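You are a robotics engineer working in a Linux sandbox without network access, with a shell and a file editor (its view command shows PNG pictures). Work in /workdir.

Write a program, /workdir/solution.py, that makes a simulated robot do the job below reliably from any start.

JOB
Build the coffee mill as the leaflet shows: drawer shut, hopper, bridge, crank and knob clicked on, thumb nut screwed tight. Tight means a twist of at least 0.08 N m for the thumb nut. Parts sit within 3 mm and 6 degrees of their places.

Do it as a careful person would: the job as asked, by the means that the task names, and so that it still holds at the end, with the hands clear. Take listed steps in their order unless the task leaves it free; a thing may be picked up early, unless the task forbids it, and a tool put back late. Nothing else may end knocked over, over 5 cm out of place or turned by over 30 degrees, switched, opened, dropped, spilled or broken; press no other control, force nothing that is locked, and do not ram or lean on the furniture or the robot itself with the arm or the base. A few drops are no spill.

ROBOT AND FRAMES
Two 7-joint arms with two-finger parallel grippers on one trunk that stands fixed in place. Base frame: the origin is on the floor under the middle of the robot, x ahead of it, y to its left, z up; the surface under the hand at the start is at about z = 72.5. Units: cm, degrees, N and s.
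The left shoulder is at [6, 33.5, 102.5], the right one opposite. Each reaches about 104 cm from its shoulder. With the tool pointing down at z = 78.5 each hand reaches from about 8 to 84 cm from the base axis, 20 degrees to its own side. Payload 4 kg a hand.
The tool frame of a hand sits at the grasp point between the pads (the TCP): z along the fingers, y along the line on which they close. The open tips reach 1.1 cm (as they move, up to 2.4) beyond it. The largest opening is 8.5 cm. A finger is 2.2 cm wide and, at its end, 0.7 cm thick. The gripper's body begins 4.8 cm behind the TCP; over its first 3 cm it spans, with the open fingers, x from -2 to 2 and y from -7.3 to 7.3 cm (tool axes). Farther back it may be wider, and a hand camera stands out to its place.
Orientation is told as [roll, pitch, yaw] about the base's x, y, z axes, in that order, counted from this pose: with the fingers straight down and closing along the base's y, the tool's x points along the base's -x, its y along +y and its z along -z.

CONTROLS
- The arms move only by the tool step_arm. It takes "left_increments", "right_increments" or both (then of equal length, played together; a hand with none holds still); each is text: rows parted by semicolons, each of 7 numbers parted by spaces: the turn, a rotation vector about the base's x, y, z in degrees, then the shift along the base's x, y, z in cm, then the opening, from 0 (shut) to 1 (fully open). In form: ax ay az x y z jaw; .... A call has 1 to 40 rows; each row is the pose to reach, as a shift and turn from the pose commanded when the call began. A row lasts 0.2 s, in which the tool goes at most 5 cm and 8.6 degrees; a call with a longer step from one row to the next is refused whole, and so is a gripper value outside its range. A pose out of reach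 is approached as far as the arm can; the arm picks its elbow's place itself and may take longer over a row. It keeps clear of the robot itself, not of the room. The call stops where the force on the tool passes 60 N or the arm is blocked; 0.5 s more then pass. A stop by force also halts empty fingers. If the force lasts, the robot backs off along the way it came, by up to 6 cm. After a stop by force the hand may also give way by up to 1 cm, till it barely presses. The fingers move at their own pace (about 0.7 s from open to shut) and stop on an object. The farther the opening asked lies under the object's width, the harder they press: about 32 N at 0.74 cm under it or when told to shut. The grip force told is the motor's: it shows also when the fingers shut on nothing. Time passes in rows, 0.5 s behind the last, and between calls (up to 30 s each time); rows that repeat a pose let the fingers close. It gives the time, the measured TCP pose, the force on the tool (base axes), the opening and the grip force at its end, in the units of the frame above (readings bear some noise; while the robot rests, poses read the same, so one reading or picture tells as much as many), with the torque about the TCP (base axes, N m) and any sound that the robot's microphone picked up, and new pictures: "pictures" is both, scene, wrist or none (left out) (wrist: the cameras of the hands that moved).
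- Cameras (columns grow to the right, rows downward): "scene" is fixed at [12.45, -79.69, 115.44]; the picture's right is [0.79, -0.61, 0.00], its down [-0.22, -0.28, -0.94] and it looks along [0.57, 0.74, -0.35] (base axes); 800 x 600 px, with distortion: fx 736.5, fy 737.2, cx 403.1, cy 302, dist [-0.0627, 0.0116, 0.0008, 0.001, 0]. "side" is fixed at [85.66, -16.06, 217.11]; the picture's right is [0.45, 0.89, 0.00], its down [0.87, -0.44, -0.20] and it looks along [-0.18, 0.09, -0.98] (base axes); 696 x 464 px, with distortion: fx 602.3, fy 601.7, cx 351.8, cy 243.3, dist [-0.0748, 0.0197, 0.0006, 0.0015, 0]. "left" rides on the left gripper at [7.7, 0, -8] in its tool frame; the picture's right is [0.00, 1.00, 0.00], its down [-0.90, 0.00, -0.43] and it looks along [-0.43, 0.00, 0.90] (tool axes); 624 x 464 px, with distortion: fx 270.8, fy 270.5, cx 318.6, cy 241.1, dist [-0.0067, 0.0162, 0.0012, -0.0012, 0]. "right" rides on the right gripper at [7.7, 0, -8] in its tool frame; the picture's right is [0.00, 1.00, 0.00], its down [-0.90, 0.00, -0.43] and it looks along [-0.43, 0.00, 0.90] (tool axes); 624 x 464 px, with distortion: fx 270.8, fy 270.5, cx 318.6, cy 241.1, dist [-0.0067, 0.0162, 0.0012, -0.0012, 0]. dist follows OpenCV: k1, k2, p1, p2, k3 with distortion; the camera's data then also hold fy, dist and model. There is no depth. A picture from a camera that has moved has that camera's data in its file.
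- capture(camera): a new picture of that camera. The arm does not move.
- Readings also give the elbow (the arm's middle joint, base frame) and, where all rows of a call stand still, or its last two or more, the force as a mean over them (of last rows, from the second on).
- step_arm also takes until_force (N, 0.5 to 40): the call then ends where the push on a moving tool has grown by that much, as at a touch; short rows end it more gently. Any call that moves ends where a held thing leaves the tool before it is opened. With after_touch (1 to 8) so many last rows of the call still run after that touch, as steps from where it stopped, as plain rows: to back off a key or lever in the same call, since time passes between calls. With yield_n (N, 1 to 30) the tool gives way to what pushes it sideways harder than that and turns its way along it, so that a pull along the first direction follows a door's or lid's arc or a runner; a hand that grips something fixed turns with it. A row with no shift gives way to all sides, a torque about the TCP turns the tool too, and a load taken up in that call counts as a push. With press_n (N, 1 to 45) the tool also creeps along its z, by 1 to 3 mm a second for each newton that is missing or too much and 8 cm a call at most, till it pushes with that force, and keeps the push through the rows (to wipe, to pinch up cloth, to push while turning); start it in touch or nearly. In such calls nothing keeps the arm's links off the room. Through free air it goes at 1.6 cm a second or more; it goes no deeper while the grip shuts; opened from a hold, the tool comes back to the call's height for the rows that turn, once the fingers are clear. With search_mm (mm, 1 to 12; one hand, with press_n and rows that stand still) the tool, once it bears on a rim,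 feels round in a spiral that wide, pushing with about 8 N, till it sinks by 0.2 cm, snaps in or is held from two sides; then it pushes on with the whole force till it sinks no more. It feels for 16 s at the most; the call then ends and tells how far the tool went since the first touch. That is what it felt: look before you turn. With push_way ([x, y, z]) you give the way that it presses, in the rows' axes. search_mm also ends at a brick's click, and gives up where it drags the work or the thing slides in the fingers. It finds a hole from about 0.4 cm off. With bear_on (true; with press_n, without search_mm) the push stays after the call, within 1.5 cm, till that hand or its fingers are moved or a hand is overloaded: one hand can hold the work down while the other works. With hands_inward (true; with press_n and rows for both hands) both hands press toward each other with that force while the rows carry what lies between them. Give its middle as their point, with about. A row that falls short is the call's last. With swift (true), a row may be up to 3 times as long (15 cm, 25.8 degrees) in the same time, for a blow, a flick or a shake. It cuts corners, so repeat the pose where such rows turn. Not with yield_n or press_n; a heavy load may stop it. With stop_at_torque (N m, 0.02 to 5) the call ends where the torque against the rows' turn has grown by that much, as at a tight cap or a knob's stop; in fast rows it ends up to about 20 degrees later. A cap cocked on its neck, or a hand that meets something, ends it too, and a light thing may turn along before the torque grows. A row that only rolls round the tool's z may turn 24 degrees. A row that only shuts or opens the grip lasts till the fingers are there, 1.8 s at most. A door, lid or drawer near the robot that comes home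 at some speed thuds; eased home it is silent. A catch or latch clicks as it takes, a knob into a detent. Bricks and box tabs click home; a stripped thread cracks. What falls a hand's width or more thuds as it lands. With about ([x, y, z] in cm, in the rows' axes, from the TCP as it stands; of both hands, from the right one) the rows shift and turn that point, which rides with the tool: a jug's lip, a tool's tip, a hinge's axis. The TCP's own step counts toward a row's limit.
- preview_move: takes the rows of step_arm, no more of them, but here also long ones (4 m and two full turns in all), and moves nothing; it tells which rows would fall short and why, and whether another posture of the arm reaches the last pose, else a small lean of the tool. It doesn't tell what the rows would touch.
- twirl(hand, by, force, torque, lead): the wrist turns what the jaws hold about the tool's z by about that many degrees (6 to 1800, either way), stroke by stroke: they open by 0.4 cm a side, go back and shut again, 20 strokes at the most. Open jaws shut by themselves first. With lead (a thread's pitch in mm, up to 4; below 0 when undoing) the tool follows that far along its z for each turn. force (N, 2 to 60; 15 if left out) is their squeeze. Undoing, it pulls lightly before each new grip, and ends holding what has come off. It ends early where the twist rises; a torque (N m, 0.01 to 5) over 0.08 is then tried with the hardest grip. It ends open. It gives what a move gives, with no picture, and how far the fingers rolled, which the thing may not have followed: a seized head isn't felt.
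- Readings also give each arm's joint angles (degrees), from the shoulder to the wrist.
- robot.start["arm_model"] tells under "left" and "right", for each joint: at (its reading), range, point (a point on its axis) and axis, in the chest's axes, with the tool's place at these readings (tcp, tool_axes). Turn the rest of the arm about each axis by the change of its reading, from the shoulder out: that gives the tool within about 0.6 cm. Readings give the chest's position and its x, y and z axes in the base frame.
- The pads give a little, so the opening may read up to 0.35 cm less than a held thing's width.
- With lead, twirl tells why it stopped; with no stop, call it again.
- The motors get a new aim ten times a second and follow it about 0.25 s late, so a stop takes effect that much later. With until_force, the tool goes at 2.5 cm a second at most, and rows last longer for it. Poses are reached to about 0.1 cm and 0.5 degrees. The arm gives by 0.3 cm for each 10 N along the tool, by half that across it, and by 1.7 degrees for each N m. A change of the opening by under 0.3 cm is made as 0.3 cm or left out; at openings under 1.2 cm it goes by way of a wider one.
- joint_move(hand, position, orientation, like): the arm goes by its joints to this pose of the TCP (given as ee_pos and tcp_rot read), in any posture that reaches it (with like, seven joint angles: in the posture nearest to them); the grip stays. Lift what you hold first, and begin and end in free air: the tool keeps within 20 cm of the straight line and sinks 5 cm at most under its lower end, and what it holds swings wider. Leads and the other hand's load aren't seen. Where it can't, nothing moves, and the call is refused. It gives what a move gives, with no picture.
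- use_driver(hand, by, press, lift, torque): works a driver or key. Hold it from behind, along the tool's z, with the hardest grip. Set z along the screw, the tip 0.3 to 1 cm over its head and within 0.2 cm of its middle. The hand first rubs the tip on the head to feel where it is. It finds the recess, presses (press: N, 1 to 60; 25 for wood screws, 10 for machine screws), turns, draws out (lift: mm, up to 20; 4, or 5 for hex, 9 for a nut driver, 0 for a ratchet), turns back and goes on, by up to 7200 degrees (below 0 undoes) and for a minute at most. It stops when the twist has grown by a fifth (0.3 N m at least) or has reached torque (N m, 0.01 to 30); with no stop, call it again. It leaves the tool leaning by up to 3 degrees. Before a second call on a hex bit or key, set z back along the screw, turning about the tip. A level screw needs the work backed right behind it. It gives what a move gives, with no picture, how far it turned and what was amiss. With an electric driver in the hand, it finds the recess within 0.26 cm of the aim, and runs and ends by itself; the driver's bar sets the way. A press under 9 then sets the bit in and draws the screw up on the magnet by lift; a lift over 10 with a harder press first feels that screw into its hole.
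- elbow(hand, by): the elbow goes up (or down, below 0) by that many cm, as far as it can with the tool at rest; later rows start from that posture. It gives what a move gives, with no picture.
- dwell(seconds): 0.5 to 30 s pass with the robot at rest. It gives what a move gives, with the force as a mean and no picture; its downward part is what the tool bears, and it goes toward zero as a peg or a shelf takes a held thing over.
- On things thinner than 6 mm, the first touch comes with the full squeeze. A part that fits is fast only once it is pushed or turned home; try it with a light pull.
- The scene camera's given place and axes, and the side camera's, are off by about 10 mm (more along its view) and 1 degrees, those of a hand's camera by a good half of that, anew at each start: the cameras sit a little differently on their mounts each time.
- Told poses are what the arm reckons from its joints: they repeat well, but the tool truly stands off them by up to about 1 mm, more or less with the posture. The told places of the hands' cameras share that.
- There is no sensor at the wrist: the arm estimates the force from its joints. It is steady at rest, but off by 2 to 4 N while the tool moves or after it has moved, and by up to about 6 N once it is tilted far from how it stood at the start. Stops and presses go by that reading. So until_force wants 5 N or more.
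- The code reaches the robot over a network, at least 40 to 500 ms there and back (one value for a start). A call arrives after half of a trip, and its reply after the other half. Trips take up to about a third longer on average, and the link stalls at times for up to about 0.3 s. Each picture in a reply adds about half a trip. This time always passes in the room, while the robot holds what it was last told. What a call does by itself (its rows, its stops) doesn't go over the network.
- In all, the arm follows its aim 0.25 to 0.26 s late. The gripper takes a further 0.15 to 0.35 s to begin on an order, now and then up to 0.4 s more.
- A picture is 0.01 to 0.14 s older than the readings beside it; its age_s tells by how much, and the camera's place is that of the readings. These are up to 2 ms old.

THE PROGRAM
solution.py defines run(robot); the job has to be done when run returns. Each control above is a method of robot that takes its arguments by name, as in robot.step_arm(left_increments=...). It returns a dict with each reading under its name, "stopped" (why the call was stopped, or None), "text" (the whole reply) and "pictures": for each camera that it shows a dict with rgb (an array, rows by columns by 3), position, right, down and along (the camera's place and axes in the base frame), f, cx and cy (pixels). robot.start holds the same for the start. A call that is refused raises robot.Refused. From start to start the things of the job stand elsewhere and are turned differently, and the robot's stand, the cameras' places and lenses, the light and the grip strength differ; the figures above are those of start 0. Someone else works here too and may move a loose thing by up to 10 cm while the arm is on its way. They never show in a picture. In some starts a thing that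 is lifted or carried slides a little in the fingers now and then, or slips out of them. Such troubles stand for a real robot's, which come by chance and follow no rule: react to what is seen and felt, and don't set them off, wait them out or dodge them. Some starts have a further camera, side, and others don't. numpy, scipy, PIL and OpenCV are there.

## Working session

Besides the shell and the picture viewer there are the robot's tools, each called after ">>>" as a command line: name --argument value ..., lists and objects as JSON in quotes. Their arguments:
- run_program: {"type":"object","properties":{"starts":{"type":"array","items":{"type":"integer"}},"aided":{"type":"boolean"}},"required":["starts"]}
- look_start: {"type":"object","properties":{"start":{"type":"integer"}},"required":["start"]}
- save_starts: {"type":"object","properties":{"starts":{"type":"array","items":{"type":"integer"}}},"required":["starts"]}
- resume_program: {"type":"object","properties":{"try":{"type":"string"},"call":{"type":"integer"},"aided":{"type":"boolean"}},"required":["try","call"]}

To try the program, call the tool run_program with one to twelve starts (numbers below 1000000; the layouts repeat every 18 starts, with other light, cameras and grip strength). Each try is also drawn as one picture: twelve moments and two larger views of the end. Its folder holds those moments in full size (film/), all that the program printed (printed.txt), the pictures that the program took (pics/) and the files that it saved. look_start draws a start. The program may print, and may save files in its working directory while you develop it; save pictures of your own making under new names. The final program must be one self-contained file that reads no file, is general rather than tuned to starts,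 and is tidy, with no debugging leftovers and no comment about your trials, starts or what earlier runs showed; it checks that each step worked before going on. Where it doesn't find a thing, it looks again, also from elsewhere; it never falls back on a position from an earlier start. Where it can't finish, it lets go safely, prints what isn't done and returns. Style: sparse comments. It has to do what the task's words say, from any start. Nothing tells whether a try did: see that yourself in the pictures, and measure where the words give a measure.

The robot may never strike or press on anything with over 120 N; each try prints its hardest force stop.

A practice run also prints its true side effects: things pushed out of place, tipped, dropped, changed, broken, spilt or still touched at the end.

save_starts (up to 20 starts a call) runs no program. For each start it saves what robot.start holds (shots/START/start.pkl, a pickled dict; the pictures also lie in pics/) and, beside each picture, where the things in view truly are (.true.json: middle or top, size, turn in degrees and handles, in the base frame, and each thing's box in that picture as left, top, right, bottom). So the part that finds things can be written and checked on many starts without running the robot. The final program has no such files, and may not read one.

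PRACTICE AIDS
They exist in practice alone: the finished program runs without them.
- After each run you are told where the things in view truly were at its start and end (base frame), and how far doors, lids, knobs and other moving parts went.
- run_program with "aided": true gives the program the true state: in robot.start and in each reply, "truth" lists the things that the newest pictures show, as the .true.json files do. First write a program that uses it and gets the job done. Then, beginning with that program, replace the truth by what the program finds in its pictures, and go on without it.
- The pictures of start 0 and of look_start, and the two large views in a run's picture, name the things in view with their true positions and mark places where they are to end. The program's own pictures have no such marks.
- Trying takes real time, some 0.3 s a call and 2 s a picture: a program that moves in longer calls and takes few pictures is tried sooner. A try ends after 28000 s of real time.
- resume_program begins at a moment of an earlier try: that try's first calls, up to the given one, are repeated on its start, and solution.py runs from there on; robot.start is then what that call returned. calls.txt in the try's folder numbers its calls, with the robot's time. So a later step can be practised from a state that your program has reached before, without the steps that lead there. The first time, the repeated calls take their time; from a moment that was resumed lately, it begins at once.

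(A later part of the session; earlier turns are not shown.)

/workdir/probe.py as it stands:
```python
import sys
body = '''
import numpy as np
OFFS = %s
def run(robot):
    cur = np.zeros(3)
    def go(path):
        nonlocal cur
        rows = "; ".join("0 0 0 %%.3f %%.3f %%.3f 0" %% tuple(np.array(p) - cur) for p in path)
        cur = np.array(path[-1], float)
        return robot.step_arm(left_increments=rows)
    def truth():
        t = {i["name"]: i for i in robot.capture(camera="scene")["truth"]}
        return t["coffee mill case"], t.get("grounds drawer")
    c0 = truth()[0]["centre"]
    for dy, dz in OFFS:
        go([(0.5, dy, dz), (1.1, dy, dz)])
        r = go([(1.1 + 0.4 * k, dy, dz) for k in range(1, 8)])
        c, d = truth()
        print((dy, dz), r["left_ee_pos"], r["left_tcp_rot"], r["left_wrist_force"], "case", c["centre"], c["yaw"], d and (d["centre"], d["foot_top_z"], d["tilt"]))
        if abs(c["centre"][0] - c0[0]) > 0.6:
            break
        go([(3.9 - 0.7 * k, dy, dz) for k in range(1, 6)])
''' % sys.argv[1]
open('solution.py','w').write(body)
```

```bash
cd /workdir && cat src/f_job.py
```

```text
from e_robot import *


# ---------------------------------------------------------------- the job

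WHOLE_TABLE, MID_TABLE = (55, 0) + tiles(25, 55), (55, 0) + tiles(15, 45)
SPREAD = 7.4  # the gap of fingers that push the mill along


class Job:
    def __init__(self, robot):
        self.link = Link(robot)
        self.parts = make_parts()
        self.case, self.drawer, self.ring, self.spindle, self.hopper, self.bridge, self.collar, self.crank, self.nut, self.knob = self.parts
        self.scene = Scene(self.parts)
        self.left, self.right = self.hands = [Hand(self.link, name, self.scene) for name in ("left", "right")]
        self.mill, self.done = [self.case], []
        self.chance, self.boldness, self.shaken = np.random.default_rng(0), 0.0, False

    def other(self, hand):
        return self.right if hand is self.left else self.left

    def use(self, hand):
        self.other(hand).park()
        return hand

    def turns(self):
        return sorted(self.hands, key=lambda hand: hand.parked)

    def nearer(self, point):
        return self.left if point[1] > self.case.pose.p[1] / 2 else self.right

    # ------------------------------------------------------------ looking

    def overview(self, hand):
        views = []
        for x, y in ((42, 36), (58, 36), (60, 12), (42, 12)):
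            self.use(hand).travel(tool_pose((x, hand.side * y, TABLE + 25.5)))
            views.append(hand.look())
        return views

    def board_views(self, hand):
        middle = self.scene.boards[hand is self.right].middle
        views = (self.use(hand).look_at(middle + (x, 0, 0), 28, yaw, 0) for x, yaw in ((-6, 100), (12, 100), (13, 15), (-9, 15)))
        return [view for view in views if view]

    def take_stock(self):
        scene = self.scene
        for thing in scene.things:
            thing.pose = None
        far = [view for hand in self.turns() for view in self.overview(hand)]
        for board in scene.boards:
            scene.place(board, far, MID_TABLE)
        scene.place(self.case, far, scene.centre() + tiles(10, 10))
        close, near = [], {}
        for hand in self.turns():
            close += self.calibrate(hand, far)
            near[hand.side] = self.board_views(hand)
        self.find_front(far + close)
        scene.place(scene.leaflet, far + near[1] + near[-1], scene.centre() + (35, 0) + tiles(15, 20))
        for thing in scene.backdrop:
            thing.pose = fit(thing.shape, thing.pose, far + near[1] + near[-1], LEVEL, (12, 8, 5, 3, 2))
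        for beaker in scene.beakers:
            beaker.pose = scene.spot(beaker, far + near[-1], scene.boards[1].middle[:2] + (20, -25) + tiles(20, 10))
        for least, part in itertools.product((0.47, 0.2), sorted(self.parts[1:], key=lambda p: -p.shape.radius)):  # clear matches first
            area = scene.boards[part.side < 0].middle[:2] + tiles(20, 20)
            part.pose = part.pose or scene.spot(part, near[part.side], area, TABLE + 0.5 * (part is self.spindle), least)
            if part is self.spindle and part.pose:
                scene.socket.pose = flat(*part.pose.p[:2], TABLE + 1.0)

    def calibrate(self, hand, far):
        """Corrects the camera's mount from views of the case's lid."""
        views = self.use(hand).survey(self.case.pose @ (0, 0, 8.2), 18, ((2, 0, -22), (0, 0, 0), (6, 90, 0), (0, 90, 22), (0, 180, 0)))
        before = hand.mount.copy()
        pose = fit(LID, self.case.pose, views, LEVEL, (24, 16, 10, 6, 4, 3), calibrate=True)
        pose = fit(LID, pose, views + [view for view in far if view.mount is hand.mount], LEVEL, (12, 8, 5, 3, 2, 2, 1.5, 1.5), calibrate=True)
        if len(views) < 4 or match(LID, pose, views) < 0.45:
            hand.mount[:] = before
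            raise Trouble("the case is not where it was seen")
        self.case.pose = pose
        return views

    def find_front(self, views):
        """Turns the case's pose so that its front is the face with the brass label, or else a face that was not seen."""
        def labelled(pose):
            facing = [view for view in views if unit(view.told.p - pose @ LABEL.mean(0)) @ pose.R[:, 1] < -0.2]
            contrasts = np.array([(view.tint_at(pose @ LABEL) - view.tint_at(pose @ BESIDE_LABEL)) @ (0, -1, 1) for view in facing])
            return np.nansum(np.minimum(contrasts, 0.8) - 0.25) / (len(facing) + 1)

        self.case.pose = max((self.case.pose @ spin(angle) for angle in self.case.spins(90)), key=labelled)

    def follow_mill(self, views, trust=1.0):
        """Measures the case anew, and moves what is on it along. Returns how far that was."""
        old = self.case.pose = flat(*self.case.pose.p[:2], TABLE, self.case.pose.yaw)
        views = self.scene.open_views(views, old @ (0, 0, 6), [self.case] + [hand.load for hand in self.hands])
        if max(view.clear[view.cells(old @ LID.points)].mean() for view in views) < 0.25:
            return 0.0
        pose = fit(LID, old, views, LEVEL, (8, 5, 3, 2, 1.5))
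        for turns, reach, step, blur in ((span(6, 2), 2, 0.2, 2), (span(45, 5), 12, 0.5, 4)):
            starts = search(LID, [old @ spin(a) for a in turns], grid(span(reach, step), span(reach, step), [0]), views, blur, blur, reach / 8)
            other = best_fit(LID, starts + [pose], views, LEVEL)[0]
            pose = other if outdoes(LID, other, pose, views) else pose
            if match(LID, pose, views) > 0.42:
                break
        if match(LID, pose, views) < 0.35:
            raise Trouble("the mill is not where it was")
        shift, twist = pose.p - old.p, wrap(pose.yaw - old.yaw, 90)
        if norm(shift) > 0.4 or abs(twist) > 2.5:
            if trust < 1 and not outdoes(LID, pose, old, views):
                return 0.0
            trust = 1
        self.case.pose = flat(*(old.p + trust * shift)[:2], TABLE, old.yaw + trust * twist)
        for part in self.mill[1:]:
            part.pose = self.case.pose @ old.inv() @ part.pose
        return norm(shift) + abs(twist) / 8

    def lookalikes(self, part):
        loose = [other for other in self.parts if other not in (part, *self.mill)]
        return [other for other in loose if other.shape.colour is part.shape.colour and abs(other.shape.radius - part.shape.radius) < 1]

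    def inspect(self, hand, part, guess):
        """The part's pose near the guess, and its match. Of poses that match alike, the one that explains most edges wins."""
        middle, lookalikes = guess @ part.shape.middle, self.lookalikes(part)
        views = self.scene.open_views(hand.survey(middle, 14 + 1.2 * part.shape.radius), middle, [part, self.scene.socket, *lookalikes])
        fits = [self.scene.refine(part, guess, views)]
        if guess is not part.pose or fits[0][1] < part.sure or part.period == 360 or self.shaken:
            fits += self.scene.other_rests(part, fits[0][0], views)
        least = 0.8 * max(score for _, score in fits)
        pose, score = max((found for found in fits if found[1] >= least), key=lambda found: support(part.shape, found[0], views) @ (1, -0.2))
        for other in lookalikes if score < part.sure else ():
            for rival, _ in self.scene.other_rests(other, pose, views):
                same_place = norm(rival @ other.shape.middle - pose @ part.shape.middle) < 0.6 * part.shape.radius
                if same_place and match(other.shape, rival, views) > score + 0.12:
                    other.pose = rival
                    raise Trouble(f"the {other.name} was taken for the {part.name}")
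        return pose, score

    def guesses(self, part):
        """Places to look for the part: where it was, then round there and on the lid, then all over the table."""
        def likeliest(views, area, count):
            found = self.scene.detect(part, views, area, part.rests)
            found += self.scene.detect(part, views, self.case.pose.p[:2] + tiles(5, 5), part.rests, TABLE + 7.8)
            return [pose for pose, _ in sorted(found, key=lambda item: -item[1])[:count]]

        if part.pose:
            part.last = part.pose
            yield part.pose
        if part.last:
            centre = np.clip(part.last @ part.shape.middle, (30, -55, TABLE), (80, 55, TABLE))
            views = self.use(self.nearer(centre)).survey(centre, 30, ((0, 15, 12), (0, 105, 0), (0, 195, 12)))
            yield from likeliest(views, centre[:2] + tiles(20, 20), 2)
        yield from likeliest([view for hand in self.turns() for view in self.overview(hand) + self.board_views(hand)], WHOLE_TABLE, 4)

    def find(self, part):
        best = None, 0.35
        for guess in self.guesses(part):
            try:
                found = self.inspect(self.use(self.nearer(guess @ part.shape.middle)), part, guess)
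            except Trouble:
                continue
            best = max(best, found, key=lambda item: item[1])
            if best[1] > part.sure:
                break
        part.pose = best[0]
        if not part.pose:
            for other in self.lookalikes(part):
                other.pose, other.last = None, other.pose or other.last
            raise Trouble(f"the {part.name} was not found")

    # ------------------------------------------------------------ picking up and setting down

    def ranked(self, options):
        return sorted(options, key=lambda option: option[0] + self.boldness * self.chance.random())

    def place_for(self, hand, part, hold, grip, start, places):
        """The easiest of the places for that grip, with its cost. A place is a cost and the part's poses on the way there."""
        options = []
        for cost, poses in self.ranked(places):
            tools, gaps = [pose @ grip for pose in poses], (hold.width, min(OPEN, hold.width + 1.2))
            if options and cost > options[0][0] + 1.5:
                break
            if tools[0].tilt > 80 and all(hand.room(tool, gap, [part]) > 0 for tool in tools for gap in gaps):
                cost += hand.arm.strain(*tools)
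                options += [(cost, poses[0], tools[-1])] * int(cost < np.inf)
        return next(((cost, pose) for cost, pose, tool in self.ranked(options) if hand.connects(start, tool)), (np.inf, None))

    def plan(self, hand, part, places):
        """The easiest hold, grip and place that work together, or None."""
        best = np.inf, None
        grips = [(cost + (180 - tilt) / 30, hold, grip) for cost, hold, grip in part.grips() if (tilt := (part.pose @ grip).tilt) > 85]
        for cost, hold, grip in self.ranked(grips):
            tool = part.pose @ grip
            if cost > best[0] - 1.2:
                break
            if hand.room(tool, hold.width, [part]) <= 0 or any(hand.room(tool.backed(d), hold.opening) <= 0 for d in (0, 1, 2, 4, 6)):
                continue
            cost += hand.arm.strain(tool, tool.backed(5))
            cost += 2 * max(0, 0.6 - hand.room(tool.backed(1), hold.opening, [part]))
            if cost < best[0] - 0.4:
                extra, place = self.place_for(hand, part, hold, grip, tool, places(part, hold, grip))
                best = min(best, (cost + extra, (hand, part, hold, grip, place)), key=lambda option: option[0])
        return best[1]

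    def seat_places(self, part, hold, grip):
        """The crank may point anywhere, as it can be turned afterwards. A ring on its side does not show which end is its top."""
        if hold is not part.holds[0] or part is self.ring and part.pose.tilt > 45:
            return []
        turns = [(abs(a) / 45, a) for a in range(-180, 180, 30)] if part is self.crank else [(0, a) for a in part.spins(20)]
        return [(cost, [self.seat(part, out) @ spin(angle) for out in (part.slack, part.entry + 1.5)]) for cost, angle in turns]

    def rest_places(self, part, hold, grip):
        """On or just over a free spot, as nearly upright as the grip allows."""
        spot, lean = Pose(self.scene.free_ground(part)), unit(swing(grip.R[:, 2], -UP))
        return [(tilt / 5 + 1.5 * lift, [spot.raised(lift) @ spin(angle) @ part.lying(lean * tilt)])
                for tilt, lift, angle in grid(np.arange(0, 106, 15), (0.05, 1.5, 3), np.arange(0, 360, 30))]

    def pick(self, hand, part, hold, grip):
        tool = part.pose @ grip
        self.use(hand).travel(hand.free_spot(tool, -tool.R[:, 2], hold.opening, 5), hold.opening)
        views = self.scene.open_views([hand.look()], part.middle, [part, self.scene.socket])
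        again = fit(part.shape, part.pose, views, LEVEL)
        if match(part.shape, again, views) < 0.2 or norm(again @ part.shape.middle - part.middle) > 0.6:
            raise Trouble(f"the {part.name} has moved")
        hand.run(line(hand.aim, tool.backed(1), 1.2) + line(tool.backed(1), tool, 0.35), until_force=8)
        if norm(hand.at.p - tool.p) > 0.35:
            raise Trouble(f"the fingers met something on the way to the {part.name}")
        hand.grip(0)
        if abs(hand.gap - hold.width) > min(0.45, 0.7 * hold.width):
            raise Trouble(f"the fingers did not get hold of the {part.name}")
        hand.load, hand.hold, hand.held = part, hold, grip.inv()
        hand.withdraw(UP, 0.7)

    def put_down(self, hand, pose):
        tool = pose @ hand.held.inv()
        hand.travel(hand.free_spot(tool, UP, hand.gap))
        for _ in range(3):
            hand.go(tool.raised(-0.05), 0.3, until_force=7)
            if hand.at.p[2] < tool.p[2] + 1.0:
                return hand.release()
        raise Trouble(f"there is something under the {hand.load.name}")

    def pushes(self, part):
        """Costs, points within the part and directions of pushes that give it more room."""
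        scene, points = self.scene, part.pose @ part.shape.points[::4]
        under = [part] + scene.boards * int(points[:, 2].min() > TABLE + 0.6)
        for angle in range(0, 360, 30):
            way = spin(angle) @ (1, 0, 0)
            now, *later = (scene.clearance(points + d * way, under) for d in range(4))
            if np.min(later) > min(now.min(), 0) - 0.1:
                outward = min(norm(part.middle + 3 * way - board.middle) for board in scene.boards)
                cost = 0.4 * outward - 3 * np.log(later[-1].clip(0) + 0.3).mean()
                for point in part.pose @ part.shape.inside:
                    yield cost + 0.3 * point[2] + 0.3 * abs(np.cross(way, point - part.middle)[2]), point, angle

    def plan_push(self, hand, part):
        """Where the shut finger tips begin and end the best push, or None."""
        tips = hand_points(0)[0]
        for _, point, angle in self.ranked(self.pushes(part)):
            way = spin(angle) @ (1, 0, 0)
            for lean, yaw in itertools.product([(0, 0, 0)] + [spin(angle + a) @ (25, 0, 0) for a in range(0, 360, 90)], (90, 270, 0, 180)):
                touch = tool_pose(point - 0.25 * UP, angle + yaw, lean).backed(tip_reach(0))
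                if hand.room(touch, 0, [part]) > 0.1:
                    behind = (touch.moved(-d * way) for d in np.arange(1, 30, 0.5))
                    first = next(tool for tool in behind if part.shape.depth(part.pose.inv() @ tool @ tips).max() < -0.5)
< truncated lines 265-355 >
....bench_cost)
        for _ in range(4):
            hand = self.use(self.left if case.pose.p[1] > 0 else self.right)
            views = hand.survey(case.pose @ (0, 0, 8.2), 18, ((2, 0, -22), (0, 90, 0), (0, 180, 0)))
            self.follow_mill(views)
            if abs(wrap(case.pose.yaw + 90)) < 12:
                self.find_front(views)
            if abs(wrap(case.pose.yaw + 90)) < 12 and self.bench_cost(case.pose) <= self.bench_cost(bench) + 0.6:
                return
            plan = self.plan(hand, case, lambda *_: [(0, [bench])]) or self.plan(self.other(hand), case, lambda *_: [(0, [bench])])
            if not plan:
                raise Trouble("the case cannot be taken")
            self.pick(*plan[:4])
            self.put_down(plan[0], bench)
        raise Trouble("the case does not stand right")

    # ------------------------------------------------------------ fitting parts

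    def seat(self, part, out=0.0):
        """Where the part belongs, or that far out from there."""
        pose = self.case.pose @ Pose(part.seat + np.multiply(part.way, out))
        if part in (self.nut, self.knob):
            return flat(*(self.crank.pose @ (part.seat[0], 0, 1.2))[:2], pose.p[2], pose.yaw)
        if part in (self.collar, self.crank) or part is self.bridge and out > 1:
            axis = self.spindle.pose @ (0, 0, min(11, pose.p[2] + 0.5 - self.spindle.pose.p[2]))
            return flat(*axis[:2], pose.p[2], pose.yaw)
        return pose

    def astray(self, part):
        """How far the part is from its seat, leaving out a little sideways play; infinite where it is askew."""
        twist = abs(wrap(part.pose.yaw - self.case.pose.yaw, part.period)) if part in (self.drawer, self.bridge) else 0
        offset, way = part.pose.p - self.seat(part).p, self.case.pose.R @ part.way
        return np.hypot(offset @ way, max(0, norm(np.cross(offset, way)) - 0.2)) if part.pose.tilt < 10 and twist < 6 else np.inf

    def slide_in(self, hand, part, tool):
        """Slides the held drawer half way in, just above the case's floor."""
        hand.go(tool(part.entry + 0.4).raised(0.13), 0.6)
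        hand.go(tool(4.5).raised(0.13), 0.4, until_force=7)
        return norm(hand.at.p - tool(4.5).p) < 1.0

    def lower(self, hand, part, tool):
        """Brings the held part down to its seat, feeling for the way where it catches."""
        def out_now():
            return hand.at.p[2] - tool(0).p[2]

        end, enough = -0.15, part.slack + 0.3 * (part in (self.ring, self.spindle, self.knob))
        hand.go(tool(part.entry + 0.4), 0.6)
        for _ in range(3):
            rows = [hand.aim]
            for out in [1.8, 0.9, end] if part is self.bridge else [end]:
                if end <= out < out_now():
                    rows += line(rows[-1], tool(out), 0.2)
            hand.run(rows, until_force=7)
            before = out_now()
            if before < enough or part is self.knob:
                break
            hand.play([hand.aim] * 3, press_n=9, search_mm=4, push_way=[0, 0, -1])
            if not enough < out_now() < before - 0.15:
                break
        return out_now() < enough

    def sight_pin(self, knob, views, unmasked):
        """How far the held knob has to go aside, judged from where it and the crank's pin show in the same picture."""
        crank = flat(*self.crank.pose.p[:2], self.seat(self.crank).p[2], self.crank.pose.yaw)
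        starts = search(PIN, [crank], grid(span(1, 0.1), span(1, 0.1), [0]), views, 2, 3, 0.2)
        seen, score = best_fit(PIN, starts + [crank], views, SLIDING)
        if score < 0.25 - 0.1 * self.boldness:
            raise Trouble("the crank's pin was not seen")
        return (seen.p - crank.p - fit(KNOB, knob, [unmasked], SLIDING).p + knob.p) * (score > 0.25)

    def insert(self, hand, part, angle):
        def tool(out):
            return self.seat(part, out).moved(aside) @ spin(angle) @ hand.held.inv()

        aside, above = np.zeros(3), part.entry + 1.5
        for _ in range(6):
            hand.travel(hand.free_spot(tool(above).moved(np.array([0, 10 * hand.side, 0])), UP, hand.gap, 0))
            views = [hand.look()]
            hand.travel(tool(above))
            views.append(hand.look())
            slid = self.check_grip(hand, views)
            masked = [view.without([(part.shape, view.tool @ hand.held)]) for view in views]
            moved = 0 if part is self.knob else self.follow_mill(masked, 0.5 * (hand.at.tilt > 140))
            if max(slid, moved) > 0.8:
                continue
            aside = np.array([0.0, (0, 0, -0.13, 0.13, -0.26, 0.26)[part.misses % 6], 0])
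            if part is self.knob:
                aside += self.sight_pin(hand.at @ hand.held, masked, views[-1])
            if (self.slide_in if part is self.drawer else self.lower)(hand, part, tool):
                hand.release()
                return self.mill.append(part)
            hand.go(tool(above), 0.6)
            part.misses += 1
            if part is self.drawer:  # it may have pushed the case, which cannot be seen from here
                break
        raise Trouble(f"the {part.name} does not go in")

    def fetch(self, part):
        """Puts the part on the mill; one that lies badly is first set down in a better way, or pushed."""
        for _ in range(6):
            self.find(part)
            hands = [self.nearer(part.middle)]
            if not part.snap and self.astray(part) < part.slack:
                self.mill.append(part)
                return hands[0]
            hands += [self.other(hands[0])] * int(abs(part.middle[1] - self.case.pose.p[1]) < 15)
            plans = ((self.plan(hand, part, places), places) for places in (self.seat_places, self.rest_places) for hand in hands)
            plan, places = next((item for item in plans if item[0]), (None, None))
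            if plan:
                hand, *_, place = plan
                self.pick(*plan[:4])
                if places == self.seat_places:
                    self.insert(hand, part, place.yaw - self.seat(part).yaw)
                    return hand
                self.put_down(hand, place)
            else:
                self.make_room(hands, part)
            part.pose, part.last, self.boldness = None, part.pose, min(2.5, self.boldness + 0.3)
        raise Trouble(f"the {part.name} cannot be taken as it lies")

    def set_tips(self, hand, point, gap, yaws):
        """Brings the finger tips straight down to the point."""
        tools = [tool_pose(point + UP * tip_reach(gap), yaw) for yaw in yaws]
        tool = min(tools, key=lambda t: hand.arm.strain(t) + norm(turn_of(t.R @ hand.aim.R.T)) / 200 + 9 * (hand.room(t.raised(0.3), gap) < 0))
        hand.travel(hand.free_spot(tool, UP, gap), gap)
        hand.go(tool, 0.6, until_force=8)

    def press_home(self, hand, part):
        gap, height = part.snap
        self.set_tips(hand, part.pose @ (0, 0, height) + UP * 0.4, gap, part.pose.yaw + np.arange(0, 360, 180 if part.period else 15))
        for force in (18, 28, 38):
            if not self.link.clicks:
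                hand.play([hand.aim] * 7, press_n=force)
        hand.withdraw()
        if not self.link.clicks:
            self.mill.remove(part)
            raise Trouble(f"the {part.name} has not clicked")

    def shut_drawer(self, hand):
        tips = self.drawer.pose @ (0, -2.9 - 1.1 - 0.8, 1.2)
        self.set_tips(hand, tips, 0.0, self.case.pose.yaw + np.array([90, 270]))
        home = self.case.pose @ (0, self.drawer.seat[1] - 2.9 - 1.1 + 0.25, 0)
        hand.go(Pose((*home[:2], hand.aim.p[2]), hand.aim.R), 0.3, until_force=12)
        hand.go(hand.aim.moved(-1.5 * self.case.pose.R[:, 1]), 1.0)
        self.drawer.pose = self.seat(self.drawer)
        hand.withdraw()

    def turn_crank(self, hand, heading, tolerance):
        for _ in range(6):
            if self.measure(self.use(hand), self.crank) > 0.6:
                raise Trouble("the crank was not seen in its place")
            crank = self.crank.pose
            angle = np.clip(wrap(heading - crank.yaw), -45, 45)
            if abs(angle) < tolerance:
                return
            self.set_tips(hand, crank @ (3.9, 0, 0.3), 3.0, crank.yaw + np.array([0, 180]))
            hand.grip(1.35)
            hand.run([hand.aim.turned((0, 0, a), crank.p) for a in np.linspace(0, angle, 12)], until_force=8)
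            hand.grip(3.0)
            for part in self.mill[self.mill.index(self.crank):]:
                part.pose = part.pose.turned((0, 0, angle), crank.p)
            hand.withdraw()
        raise Trouble("the crank does not turn")

    def screw_nut(self):
        """The right hand bars the crank while the left one turns the nut."""
        self.turn_crank(self.left, -90, 15)
        self.left.park()
        bar = (flat(*self.crank.pose.p, self.crank.pose.yaw) @ spin(90) @ tool_pose((-2.1, -7.6, 0), 0, (60, 0, 0))).backed(tip_reach(0))
        self.right.travel(bar.backed(4), 0.0)
        self.right.go(bar, 1.0, until_force=8)
        self.set_tips(self.left, np.array([*self.nut.pose.p[:2], self.seat(self.nut).p[2] + 0.7]), 3.6, [60])
        for _ in range(5):
            reply = self.left.read(self.link("twirl", hand="left", by=720, force=15, torque=0.15, lead=1.0))
            tight = "torque" in (reply["stopped"] or "")
            if tight:
                break
        self.left.aim, self.left.jaw = self.left.at, self.left.gap
        self.left.withdraw()
        self.right.go(self.right.aim.moved(-0.5 * self.crank.pose.R[:, 1]).backed(4), 1.0)
        if not tight:
            raise Trouble("the nut is not tight")

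    def measure(self, hand, part):
        """Looks at the mill and tells how far the part is from its seat; infinite if it is not there."""
        angles = ((0, 0, -20), (0, 40, -10)) if part is self.drawer else ((0, 15, 0), (0, 115, 0))
        views = hand.survey(self.seat(part) @ (0, 0, part.shape.high[2]), 19, angles)
        self.follow_mill(views)
        if part in (self.spindle, self.hopper, self.bridge, self.collar):
            self.spindle.pose, score = self.measure_lean(views)
        if part is not self.spindle:
            shape = {self.drawer: PULL, self.ring: RING.piece(2, 1.9, 4)}.get(part, part.shape)
            views = [view.without([(LID, self.case.pose)] * (part is self.drawer)) for view in views]
            seat, outs = self.seat(part), np.outer(np.arange(0, part.slack + 0.3, 0.1), self.case.pose.R @ part.way)
            outs = np.concatenate([outs, outs[30:] - 0.45 * UP])  # a half open drawer may sag
            turns = {self.crank: span(180, 2), self.bridge: span(20, 2)}.get(part, [0])
            starts = search(shape, [seat @ spin(a) for a in turns], outs, views, 2, 3, 0.3)
            part.pose, score = best_fit(shape, starts + [seat], views, SLIDING if part is self.drawer else SEATED)
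        return self.astray(part) if score > 0.28 else np.inf

    def measure_lean(self, views):
        foot = self.case.pose @ Pose(self.spindle.seat)
        shape = TIP if self.bridge in self.mill else SHAFT
        most = 1.5 if self.bridge in self.mill else 6
        leaning = [foot.turned((a, b, 0), foot.p) for a, b in grid(span(most, most / 4), span(most, most / 4))]
        starts = search(shape, leaning, np.zeros((1, 3)), views, 2, 3, 0.2)
        return best_fit(shape, [foot] + starts, views, (0.01, 0.01, 0.01, 3, 3, 0.1), foot.p)

    def mount(self, part):
        if self.shaken:
            self.stand_clear()
            if self.mill == [self.case]:
                self.place_case()
            else:
                self.follow_mill(self.nearer(self.case.middle).survey(self.case.middle, 32))
        hand = self.use(self.fetch(part) if part not in self.mill else self.left if part.side > 0 else self.right)
        left_at, out = part.pose, self.measure(hand, part)
        if out > part.slack + 0.1 and not (part.snap and self.link.clicks):
            self.mill.remove(part)
            part.pose = left_at
            raise Trouble(f"the {part.name} is not in its place")
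        if part is self.drawer and out > 0.2:
            self.shut_drawer(hand)
        elif part is self.nut:
            self.screw_nut()
        elif part.snap and not self.link.clicks:
            self.press_home(hand, part)
        else:
            return
        if self.measure(self.use(hand), part) > 0.25 and not part.snap:
            raise Trouble(f"the {part.name} is not home")
        if part is self.nut:
            self.measure(hand, self.crank)

    # ------------------------------------------------------------ the whole

    def set_aside(self, hand, elsewhere):
        """Puts the load back where it lay, or else on a free spot."""
        part, grip = hand.load, hand.held.inv()
        place = part.pose
        if part is not self.case and (elsewhere or part.middle[2] > TABLE + 7.5):
            place = self.place_for(hand, part, hand.hold, grip, hand.aim, self.rest_places(part, hand.hold, grip))[1] or place
        self.put_down(hand, place)

    def recover(self):
        for hand in self.hands:
            for elsewhere in (False, True, True):
                if hand.load:
                    with contextlib.suppress(Trouble):
                        self.set_aside(hand, elsewhere)
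            if not hand.parked and (hand.jaw == 0 or hand.room(hand.aim) < 1.0):
                hand.let_go()

    def persist(self, step, *args, tries=12):
        """Repeats the step until it works, choosing more freely after each failure that was not a slip."""
        self.boldness, self.shaken = 0.0, False
        for _ in range(tries):
            try:
                self.recover()
                step(*args)
                return True
            except (Trouble, ValueError) as trouble:
                print(f"Trouble: {trouble}.")
                self.boldness, self.shaken = min(2.5, self.boldness + 0.4 * (not isinstance(trouble, Slip))), True
        return False

    def stand_clear(self):
        for hand in self.hands:
            hand.park()

    def build(self):
        if self.persist(self.take_stock, tries=3) and self.persist(self.place_case):
            for part in [part for part in self.parts[1:] if part not in self.done]:
                self.link.clicks = 0
                if not self.persist(self.mount, part):
                    break
                self.done.append(part)
            else:
                self.persist(self.turn_crank, self.right, self.case.pose.yaw, 3, tries=2)
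                if not self.persist(self.mount, self.drawer, tries=3):
                    self.done.remove(self.drawer)
        self.persist(self.stand_clear, tries=2)
        missing = [part.name for part in self.parts[1:] if part not in self.done]
        print("Not done: " + ", ".join(missing) if missing else "The coffee mill is built.")


def run(robot):
    Job(robot).build()
```

```bash
cd /workdir && python probe.py "[(0,0.0),(0,-0.1),(0,0.08),(0,-0.2),(0,-0.3),(0,0.15)]" && sed -n 262,358p src/f_job.py
```

```text
                if hand.room(touch, 0, [part]) > 0.1:
                    behind = (touch.moved(-d * way) for d in np.arange(1, 30, 0.5))
                    first = next(tool for tool in behind if part.shape.depth(part.pose.inv() @ tool @ tips).max() < -0.5)
                    way_in = [first.backed(d) for d in (6, 4, 2, 0)] + [first.moved(d * way) for d in (1, 2, 3, 4)]
                    if all(hand.room(tool, 0, [part]) > 0.1 for tool in way_in) and hand.arm.strain(way_in[0], way_in[-1]) < 2.6:
                        return first, way_in[-1]
        return None

    def shoves(self, part):
        """Costs, frames and lengths of pushes along the frame's x that take the mill away from a part at its foot."""
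        case = self.case.pose
        mill, points = np.concatenate([thing.pose @ thing.shape.points[::3] for thing in self.mill]), part.pose @ part.shape.points[::4]
        for angle, length in itertools.product(self.case.spins(90), (3, 5, 8, 12)):
            way = (case @ spin(angle)).R[:, 0]
            now, *later = (self.scene.clearance(mill + d * way, self.mill).min() for d in range(length + 2))
            before, after = (min(4.5, -CASE.depth(case.inv() @ (points - d * way)).max()) for d in (0, length))
            if min(later) > min(now, 0.3) - 0.05 and after > before + 1 and part.middle[2] < TABLE + 7.5:
                yield 0.1 * length - after + 2 * self.reach_cost(case.moved(length * way)), case @ spin(angle), length

    def plan_shove(self, part):
        """The hand, and where its finger tips begin and end the best push on the mill's wall, or None."""
        for _, frame, length in self.ranked(self.shoves(part)):
            way = frame.R[:, 0]
            wall = 6.15 if way @ self.case.pose.R[:, 1] > 0.5 else 5.4
            for lean, yaw, hand in itertools.product((30, 45, 20), (0, 180), self.turns()):
                touch = (frame @ tool_pose((-wall - 1.3, 0, 4.6), yaw, (0, -lean, 0))).backed(tip_reach(SPREAD))
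                first, last = touch.moved(-way), touch.moved((length + 0.3) * way)
                if (all(hand.room(tool, SPREAD) > 0 for tool in [touch] + line(first.backed(7), first, 1))
                        and all(hand.room(tool, SPREAD, self.mill) > 0.1 for tool in line(touch, last, 1))
                        and hand.arm.strain(first.backed(6), last) < 2.6):
                    return hand, first, last
        return None

    def push(self, hand, first, last, gap, force):
        self.use(hand).travel(first.backed(6), gap)
        if not hand.go(first, 0.7, until_force=8):
            hand.go(last, 0.4, until_force=force)
            hand.go(hand.aim.moved(0.8 * unit(first.p - last.p)))
        hand.go(hand.aim.backed(6))

    def make_room(self, hands, part):
        """Pushes the part into the open, or else the mill away from it."""
        for hand in hands:
            if push := self.plan_push(hand, part):
                return self.push(hand, *push, 0.0, 8)
        shove = self.plan_shove(part)
        if not shove:
            raise Trouble(f"the {part.name} cannot be reached")
        hand, first, last = shove
        self.push(hand, first, last, SPREAD, 16)
        for thing in self.mill:
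            thing.pose = thing.pose.moved(max(0, norm(hand.aim.p - first.backed(6).p) - 0.5) * unit(last.p - first.p))
        self.follow_mill(hand.survey(self.case.middle, 26))

    def check_grip(self, hand, views):
        """Measures whether the load has slid down or swung round between the pads. Returns about how far."""
        tool = spin(np.degrees(np.arctan2(*hand.at.R[:2, 1]))) @ Pose(R=hand.at.R)
        shape, views, pivot = hand.load.shape, [view.held_at(tool) for view in views], tool @ (0, 0, tip_reach(hand.gap) - 0.6)
        old = tool @ hand.held
        held = fit(shape, old, views, GRIPPED, (4, 3, 2, 1.5), pivot)
        slid = search(shape, [held.turned((0, a, 0), pivot) for a in span(24, 2)], np.outer(span(1.8, 0.1) - 0.6, UP), views, 2, 5, 0.3)
        other, score = best_fit(shape, [held] + slid, views, GRIPPED, pivot)
        if score < 0.18 - 0.1 * self.boldness:
            raise Trouble(f"the {hand.load.name} has shifted in the fingers")
        held = other if outdoes(shape, other, held, views) else held
        shown = np.cross(held @ old.inv() @ pivot - pivot, unit(pivot - views[0].told.p))
        change = max(1.4 * norm(shown), norm(turn_of(held.R @ old.R.T)) / 7)
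        if change > 0.28:
            hand.held = tool.inv() @ held
        return change

    # ------------------------------------------------------------ the case

    def reach_cost(self, pose):
        return max(hand.arm.strain(tool_pose(pose @ (0, 0, 23), 70 * hand.side)) for hand in self.hands)

    def bench_cost(self, pose):
        """How poor a place this is for building, with the case's front to the robot."""
        scene, boards = self.scene, self.scene.boards
        foot = pose @ grid(span(6.5, 1.3), span(6.5, 1.3), [0.5])
        lane = pose @ grid(span(4.5, 1.5), np.arange(-20, -6, 1.5), [2.5])
        from_boards = scene.clearance(foot, [thing for thing in scene.things if thing not in boards]).min()
        from_parts = scene.clearance(np.concatenate([foot, lane]), [self.case, *boards]).min()
        if from_boards < 0.3 or from_parts < 1.0:
            return np.inf
        astray = max(0, abs(pose.p[0] - scene.centre()[0] - 2) - 3)
        crowded = 0.3 * max(0, 1.5 - from_boards) + 0.2 * max(0, 7 - from_parts)
        return 2 * self.reach_cost(pose) + 0.25 * astray + crowded + abs(wrap(pose.yaw + 90)) / 40

    def place_case(self):
        case = self.case
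        case.pose = case.pose or flat(*case.last.p[:2], TABLE, case.last.yaw)
        spots = [flat(x, y, TABLE, -90) for x, y in self.scene.centre() + grid(np.arange(-7.5, 10, 1.5), span(9, 1.5))]
        bench = min(spots, key=self.bench_cost)
        for _ in range(4):
            hand = self.use(self.left if case.pose.p[1] > 0 else self.right)
            views = hand.survey(case.pose @ (0, 0, 8.2), 18, ((2, 0, -22), (0, 90, 0), (0, 180, 0)))
```

>>> resume_program --try "057_start305" --call 94 --aided true

```text
start 305: the program ran to its end; ended at 213 s after 16 calls; force stops 0; side effects: mill drawer is still touched; picture: runs/062_start305/film.png
truly, at the start (base frame, cm): coffee mill case middle [52.8, 3.0, 76.6], turned -130.0 degrees; grounds drawer middle [34.9, 24.3, 75.5], turned -70.0 degrees; burr ring middle [32.3, 36.0, 74.5], turned -63.0 degrees; burr spindle middle [58.4, 25.4, 79.1], turned -90.0 degrees; notched collar middle [44.3, -9.0, 73.5], turned 1.0 degrees; bean hopper middle [56.5, -32.1, 75.1], turned 178.0 degrees; bearing bridge middle [62.8, 20.2, 74.0], turned 162.0 degrees; mill crank middle [39.5, -23.1, 74.4], turned 76.0 degrees; thumb nut middle [57.6, -14.8, 74.2], turned 153.0 degrees; crank knob middle [40.9, -33.2, 74.1], turned -113.0 degrees; cream prep board middle [48.4, 30.9, 73.4], turned -90.0 degrees; green prep board middle [47.2, -20.3, 72.9], turned -89.0 degrees; yellow beaker middle [58.5, -45.0, 76.9], turned -90.0 degrees; green beaker middle [68.0, -40.5, 76.9], turned -90.0 degrees; coffee mill leaflet middle [82.0, 14.6, 85.8], turned -95.0 degrees; purple beaker middle [77.5, -45.0, 76.9], turned -90.0 degrees
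truly, at the end (base frame, cm): coffee mill case middle [54.3, 6.7, 76.6], turned -90.0 degrees; grounds drawer middle [42.2, 6.6, 75.7], turned -90.0 degrees; burr ring middle [32.3, 36.0, 74.5], turned -63.0 degrees; burr spindle middle [58.4, 25.4, 79.1], turned -90.0 degrees; notched collar middle [44.3, -9.0, 73.5], turned 1.0 degrees; bean hopper middle [56.5, -32.1, 75.1], turned 178.0 degrees; bearing bridge middle [62.8, 20.2, 74.0], turned 162.0 degrees; mill crank middle [39.5, -23.1, 74.4], turned 76.0 degrees; thumb nut middle [57.6, -14.8, 74.2], turned 153.0 degrees; crank knob middle [40.9, -33.2, 74.1], turned -113.0 degrees; cream prep board middle [48.4, 30.9, 73.4], turned -90.0 degrees; green prep board middle [47.2, -20.3, 72.9], turned -89.0 degrees; yellow beaker middle [58.5, -45.0, 76.9], turned -90.0 degrees; yellow beaker lid middle [57.5, -55.5, 73.5], turned -90.0 degrees; coffee mill leaflet middle [82.0, 14.6, 85.8], turned -95.0 degrees; green beaker middle [68.0, -40.5, 76.9], turned -90.0 degrees
(0, 0.0) [41.22, 6.77, 76.33] [0.0, -14.8, -180.0] [-0.2, -0.1, -0.9] case [52.3, 6.7, 76.6] -90.0 ([42.5, 6.7, 75.9], [73.5, 78.2], 1)
(0, -0.1) [41.19, 6.71, 76.26] [0.0, -14.8, -180.0] [-0.9, 0.4, -1.6] case [52.3, 6.7, 76.6] -90.0 ([42.5, 6.7, 75.8], [73.5, 78.2], 1)
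(0, 0.08) [41.1, 6.68, 76.41] [-0.1, -14.8, -180.0] [0.5, 0.7, -1.2] case [52.3, 6.7, 76.6] -90.0 ([42.4, 6.7, 76.0], [73.7, 78.3], 1)
(0, -0.2) [40.87, 6.62, 76.17] [-0.1, -15.3, 179.8] [-4.5, -0.2, 1.2] case [54.3, 6.7, 76.6] -90.0 ([42.2, 6.6, 75.7], [73.4, 78.0], 1)
```

```bash
cd /workdir && python probe.py "[(0,0.13),(0,0.17),(0,0.21),(0,0.25)]" && grep -n "DRAWER\|PULL" src/b_shapes.py | head -20; grep -n "drawer" src/b_shapes.py src/d_scene.py; sed -n 85,100p runs/057_start305/calls.txt | cut -c1-220
```

```text
144:PULL = Shape(BRASS, 0.15, Lathe([(0, 0.7), (0.4, 0.7), (0.4, 1.5), (1.0, 1.85), (1.0, 2.55), (0.7, 2.9), (0, 2.9)],
146:DRAWER = Shape(BEECH, 0.35, Block((-3.7, 3.7), (-0.1, 8.8), (0.0, 3.72)), Block((-3.3, 3.3), (-0.05, 8.8), (0.38, 3.72), cut=(0, 0.6, 0.6)),
147:               Block((-3.35, 3.35), (8.78, 9.2), (0.2, 3.54)), Block((-4.34, 4.34), (-0.76, -0.06), (0.0, 4.35)), *PULL.solids)
src/d_scene.py:77:        Part(DRAWER, name="drawer", side=1, period=360, seat=(0, -5.36, 1.2), way=(0, -1, 0), entry=9.6, slack=6.5, sure=0.42,
85 181.4 s capture
86 185.5 s step_arm
87 185.6 s capture
88 188.4 s step_arm
89 190.1 s step_arm
90 191.2 s step_arm
91 192.8 s step_arm
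92 192.9 s capture
93 194.6 s step_arm
94 194.7 s capture
95 196.7 s step_arm
96 199.7 s step_arm
97 202.1 s step_arm
98 204.5 s step_arm
99 206.3 s step_arm
100 207.4 s step_arm
```

>>> resume_program --try "057_start305" --call 94 --aided true

```text
start 305: the program ran to its end; ended at 198 s after 4 calls; force stops 0; side effects: mill drawer is still touched; picture: runs/063_start305/film.png
truly, at the start (base frame, cm): coffee mill case middle [52.8, 3.0, 76.6], turned -130.0 degrees; grounds drawer middle [34.9, 24.3, 75.5], turned -70.0 degrees; burr ring middle [32.3, 36.0, 74.5], turned -63.0 degrees; burr spindle middle [58.4, 25.4, 79.1], turned -90.0 degrees; notched collar middle [44.3, -9.0, 73.5], turned 1.0 degrees; bean hopper middle [56.5, -32.1, 75.1], turned 178.0 degrees; bearing bridge middle [62.8, 20.2, 74.0], turned 162.0 degrees; mill crank middle [39.5, -23.1, 74.4], turned 76.0 degrees; thumb nut middle [57.6, -14.8, 74.2], turned 153.0 degrees; crank knob middle [40.9, -33.2, 74.1], turned -113.0 degrees; cream prep board middle [48.4, 30.9, 73.4], turned -90.0 degrees; green prep board middle [47.2, -20.3, 72.9], turned -89.0 degrees; yellow beaker middle [58.5, -45.0, 76.9], turned -90.0 degrees; green beaker middle [68.0, -40.5, 76.9], turned -90.0 degrees; coffee mill leaflet middle [82.0, 14.6, 85.8], turned -95.0 degrees; purple beaker middle [77.5, -45.0, 76.9], turned -90.0 degrees
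truly, at the end (base frame, cm): coffee mill case middle [53.3, 6.6, 76.6], turned -93.0 degrees; grounds drawer middle [42.5, 6.8, 76.0], turned -90.0 degrees; burr ring middle [32.3, 36.0, 74.5], turned -63.0 degrees; burr spindle middle [58.4, 25.4, 79.1], turned -90.0 degrees; notched collar middle [44.3, -9.0, 73.5], turned 1.0 degrees; bean hopper middle [56.5, -32.1, 75.1], turned 178.0 degrees; bearing bridge middle [62.8, 20.2, 74.0], turned 162.0 degrees; mill crank middle [39.5, -23.1, 74.4], turned 76.0 degrees; thumb nut middle [57.6, -14.8, 74.2], turned 153.0 degrees; crank knob middle [40.9, -33.2, 74.1], turned -113.0 degrees; cream prep board middle [48.4, 30.9, 73.4], turned -90.0 degrees; green prep board middle [47.2, -20.3, 72.9], turned -89.0 degrees; yellow beaker middle [58.5, -45.0, 76.9], turned -90.0 degrees; coffee mill leaflet middle [82.0, 14.6, 85.8], turned -95.0 degrees; yellow beaker lid middle [57.5, -55.5, 73.5], turned -90.0 degrees; green beaker middle [68.0, -40.5, 76.9], turned -90.0 degrees
(0, 0.13) [41.19, 6.78, 76.48] [-0.1, -15.2, -179.8] [-0.3, 2.7, -2.3] case [53.3, 6.6, 76.6] -93.0 ([42.5, 6.8, 76.0], [73.7, 78.4], 1)
```

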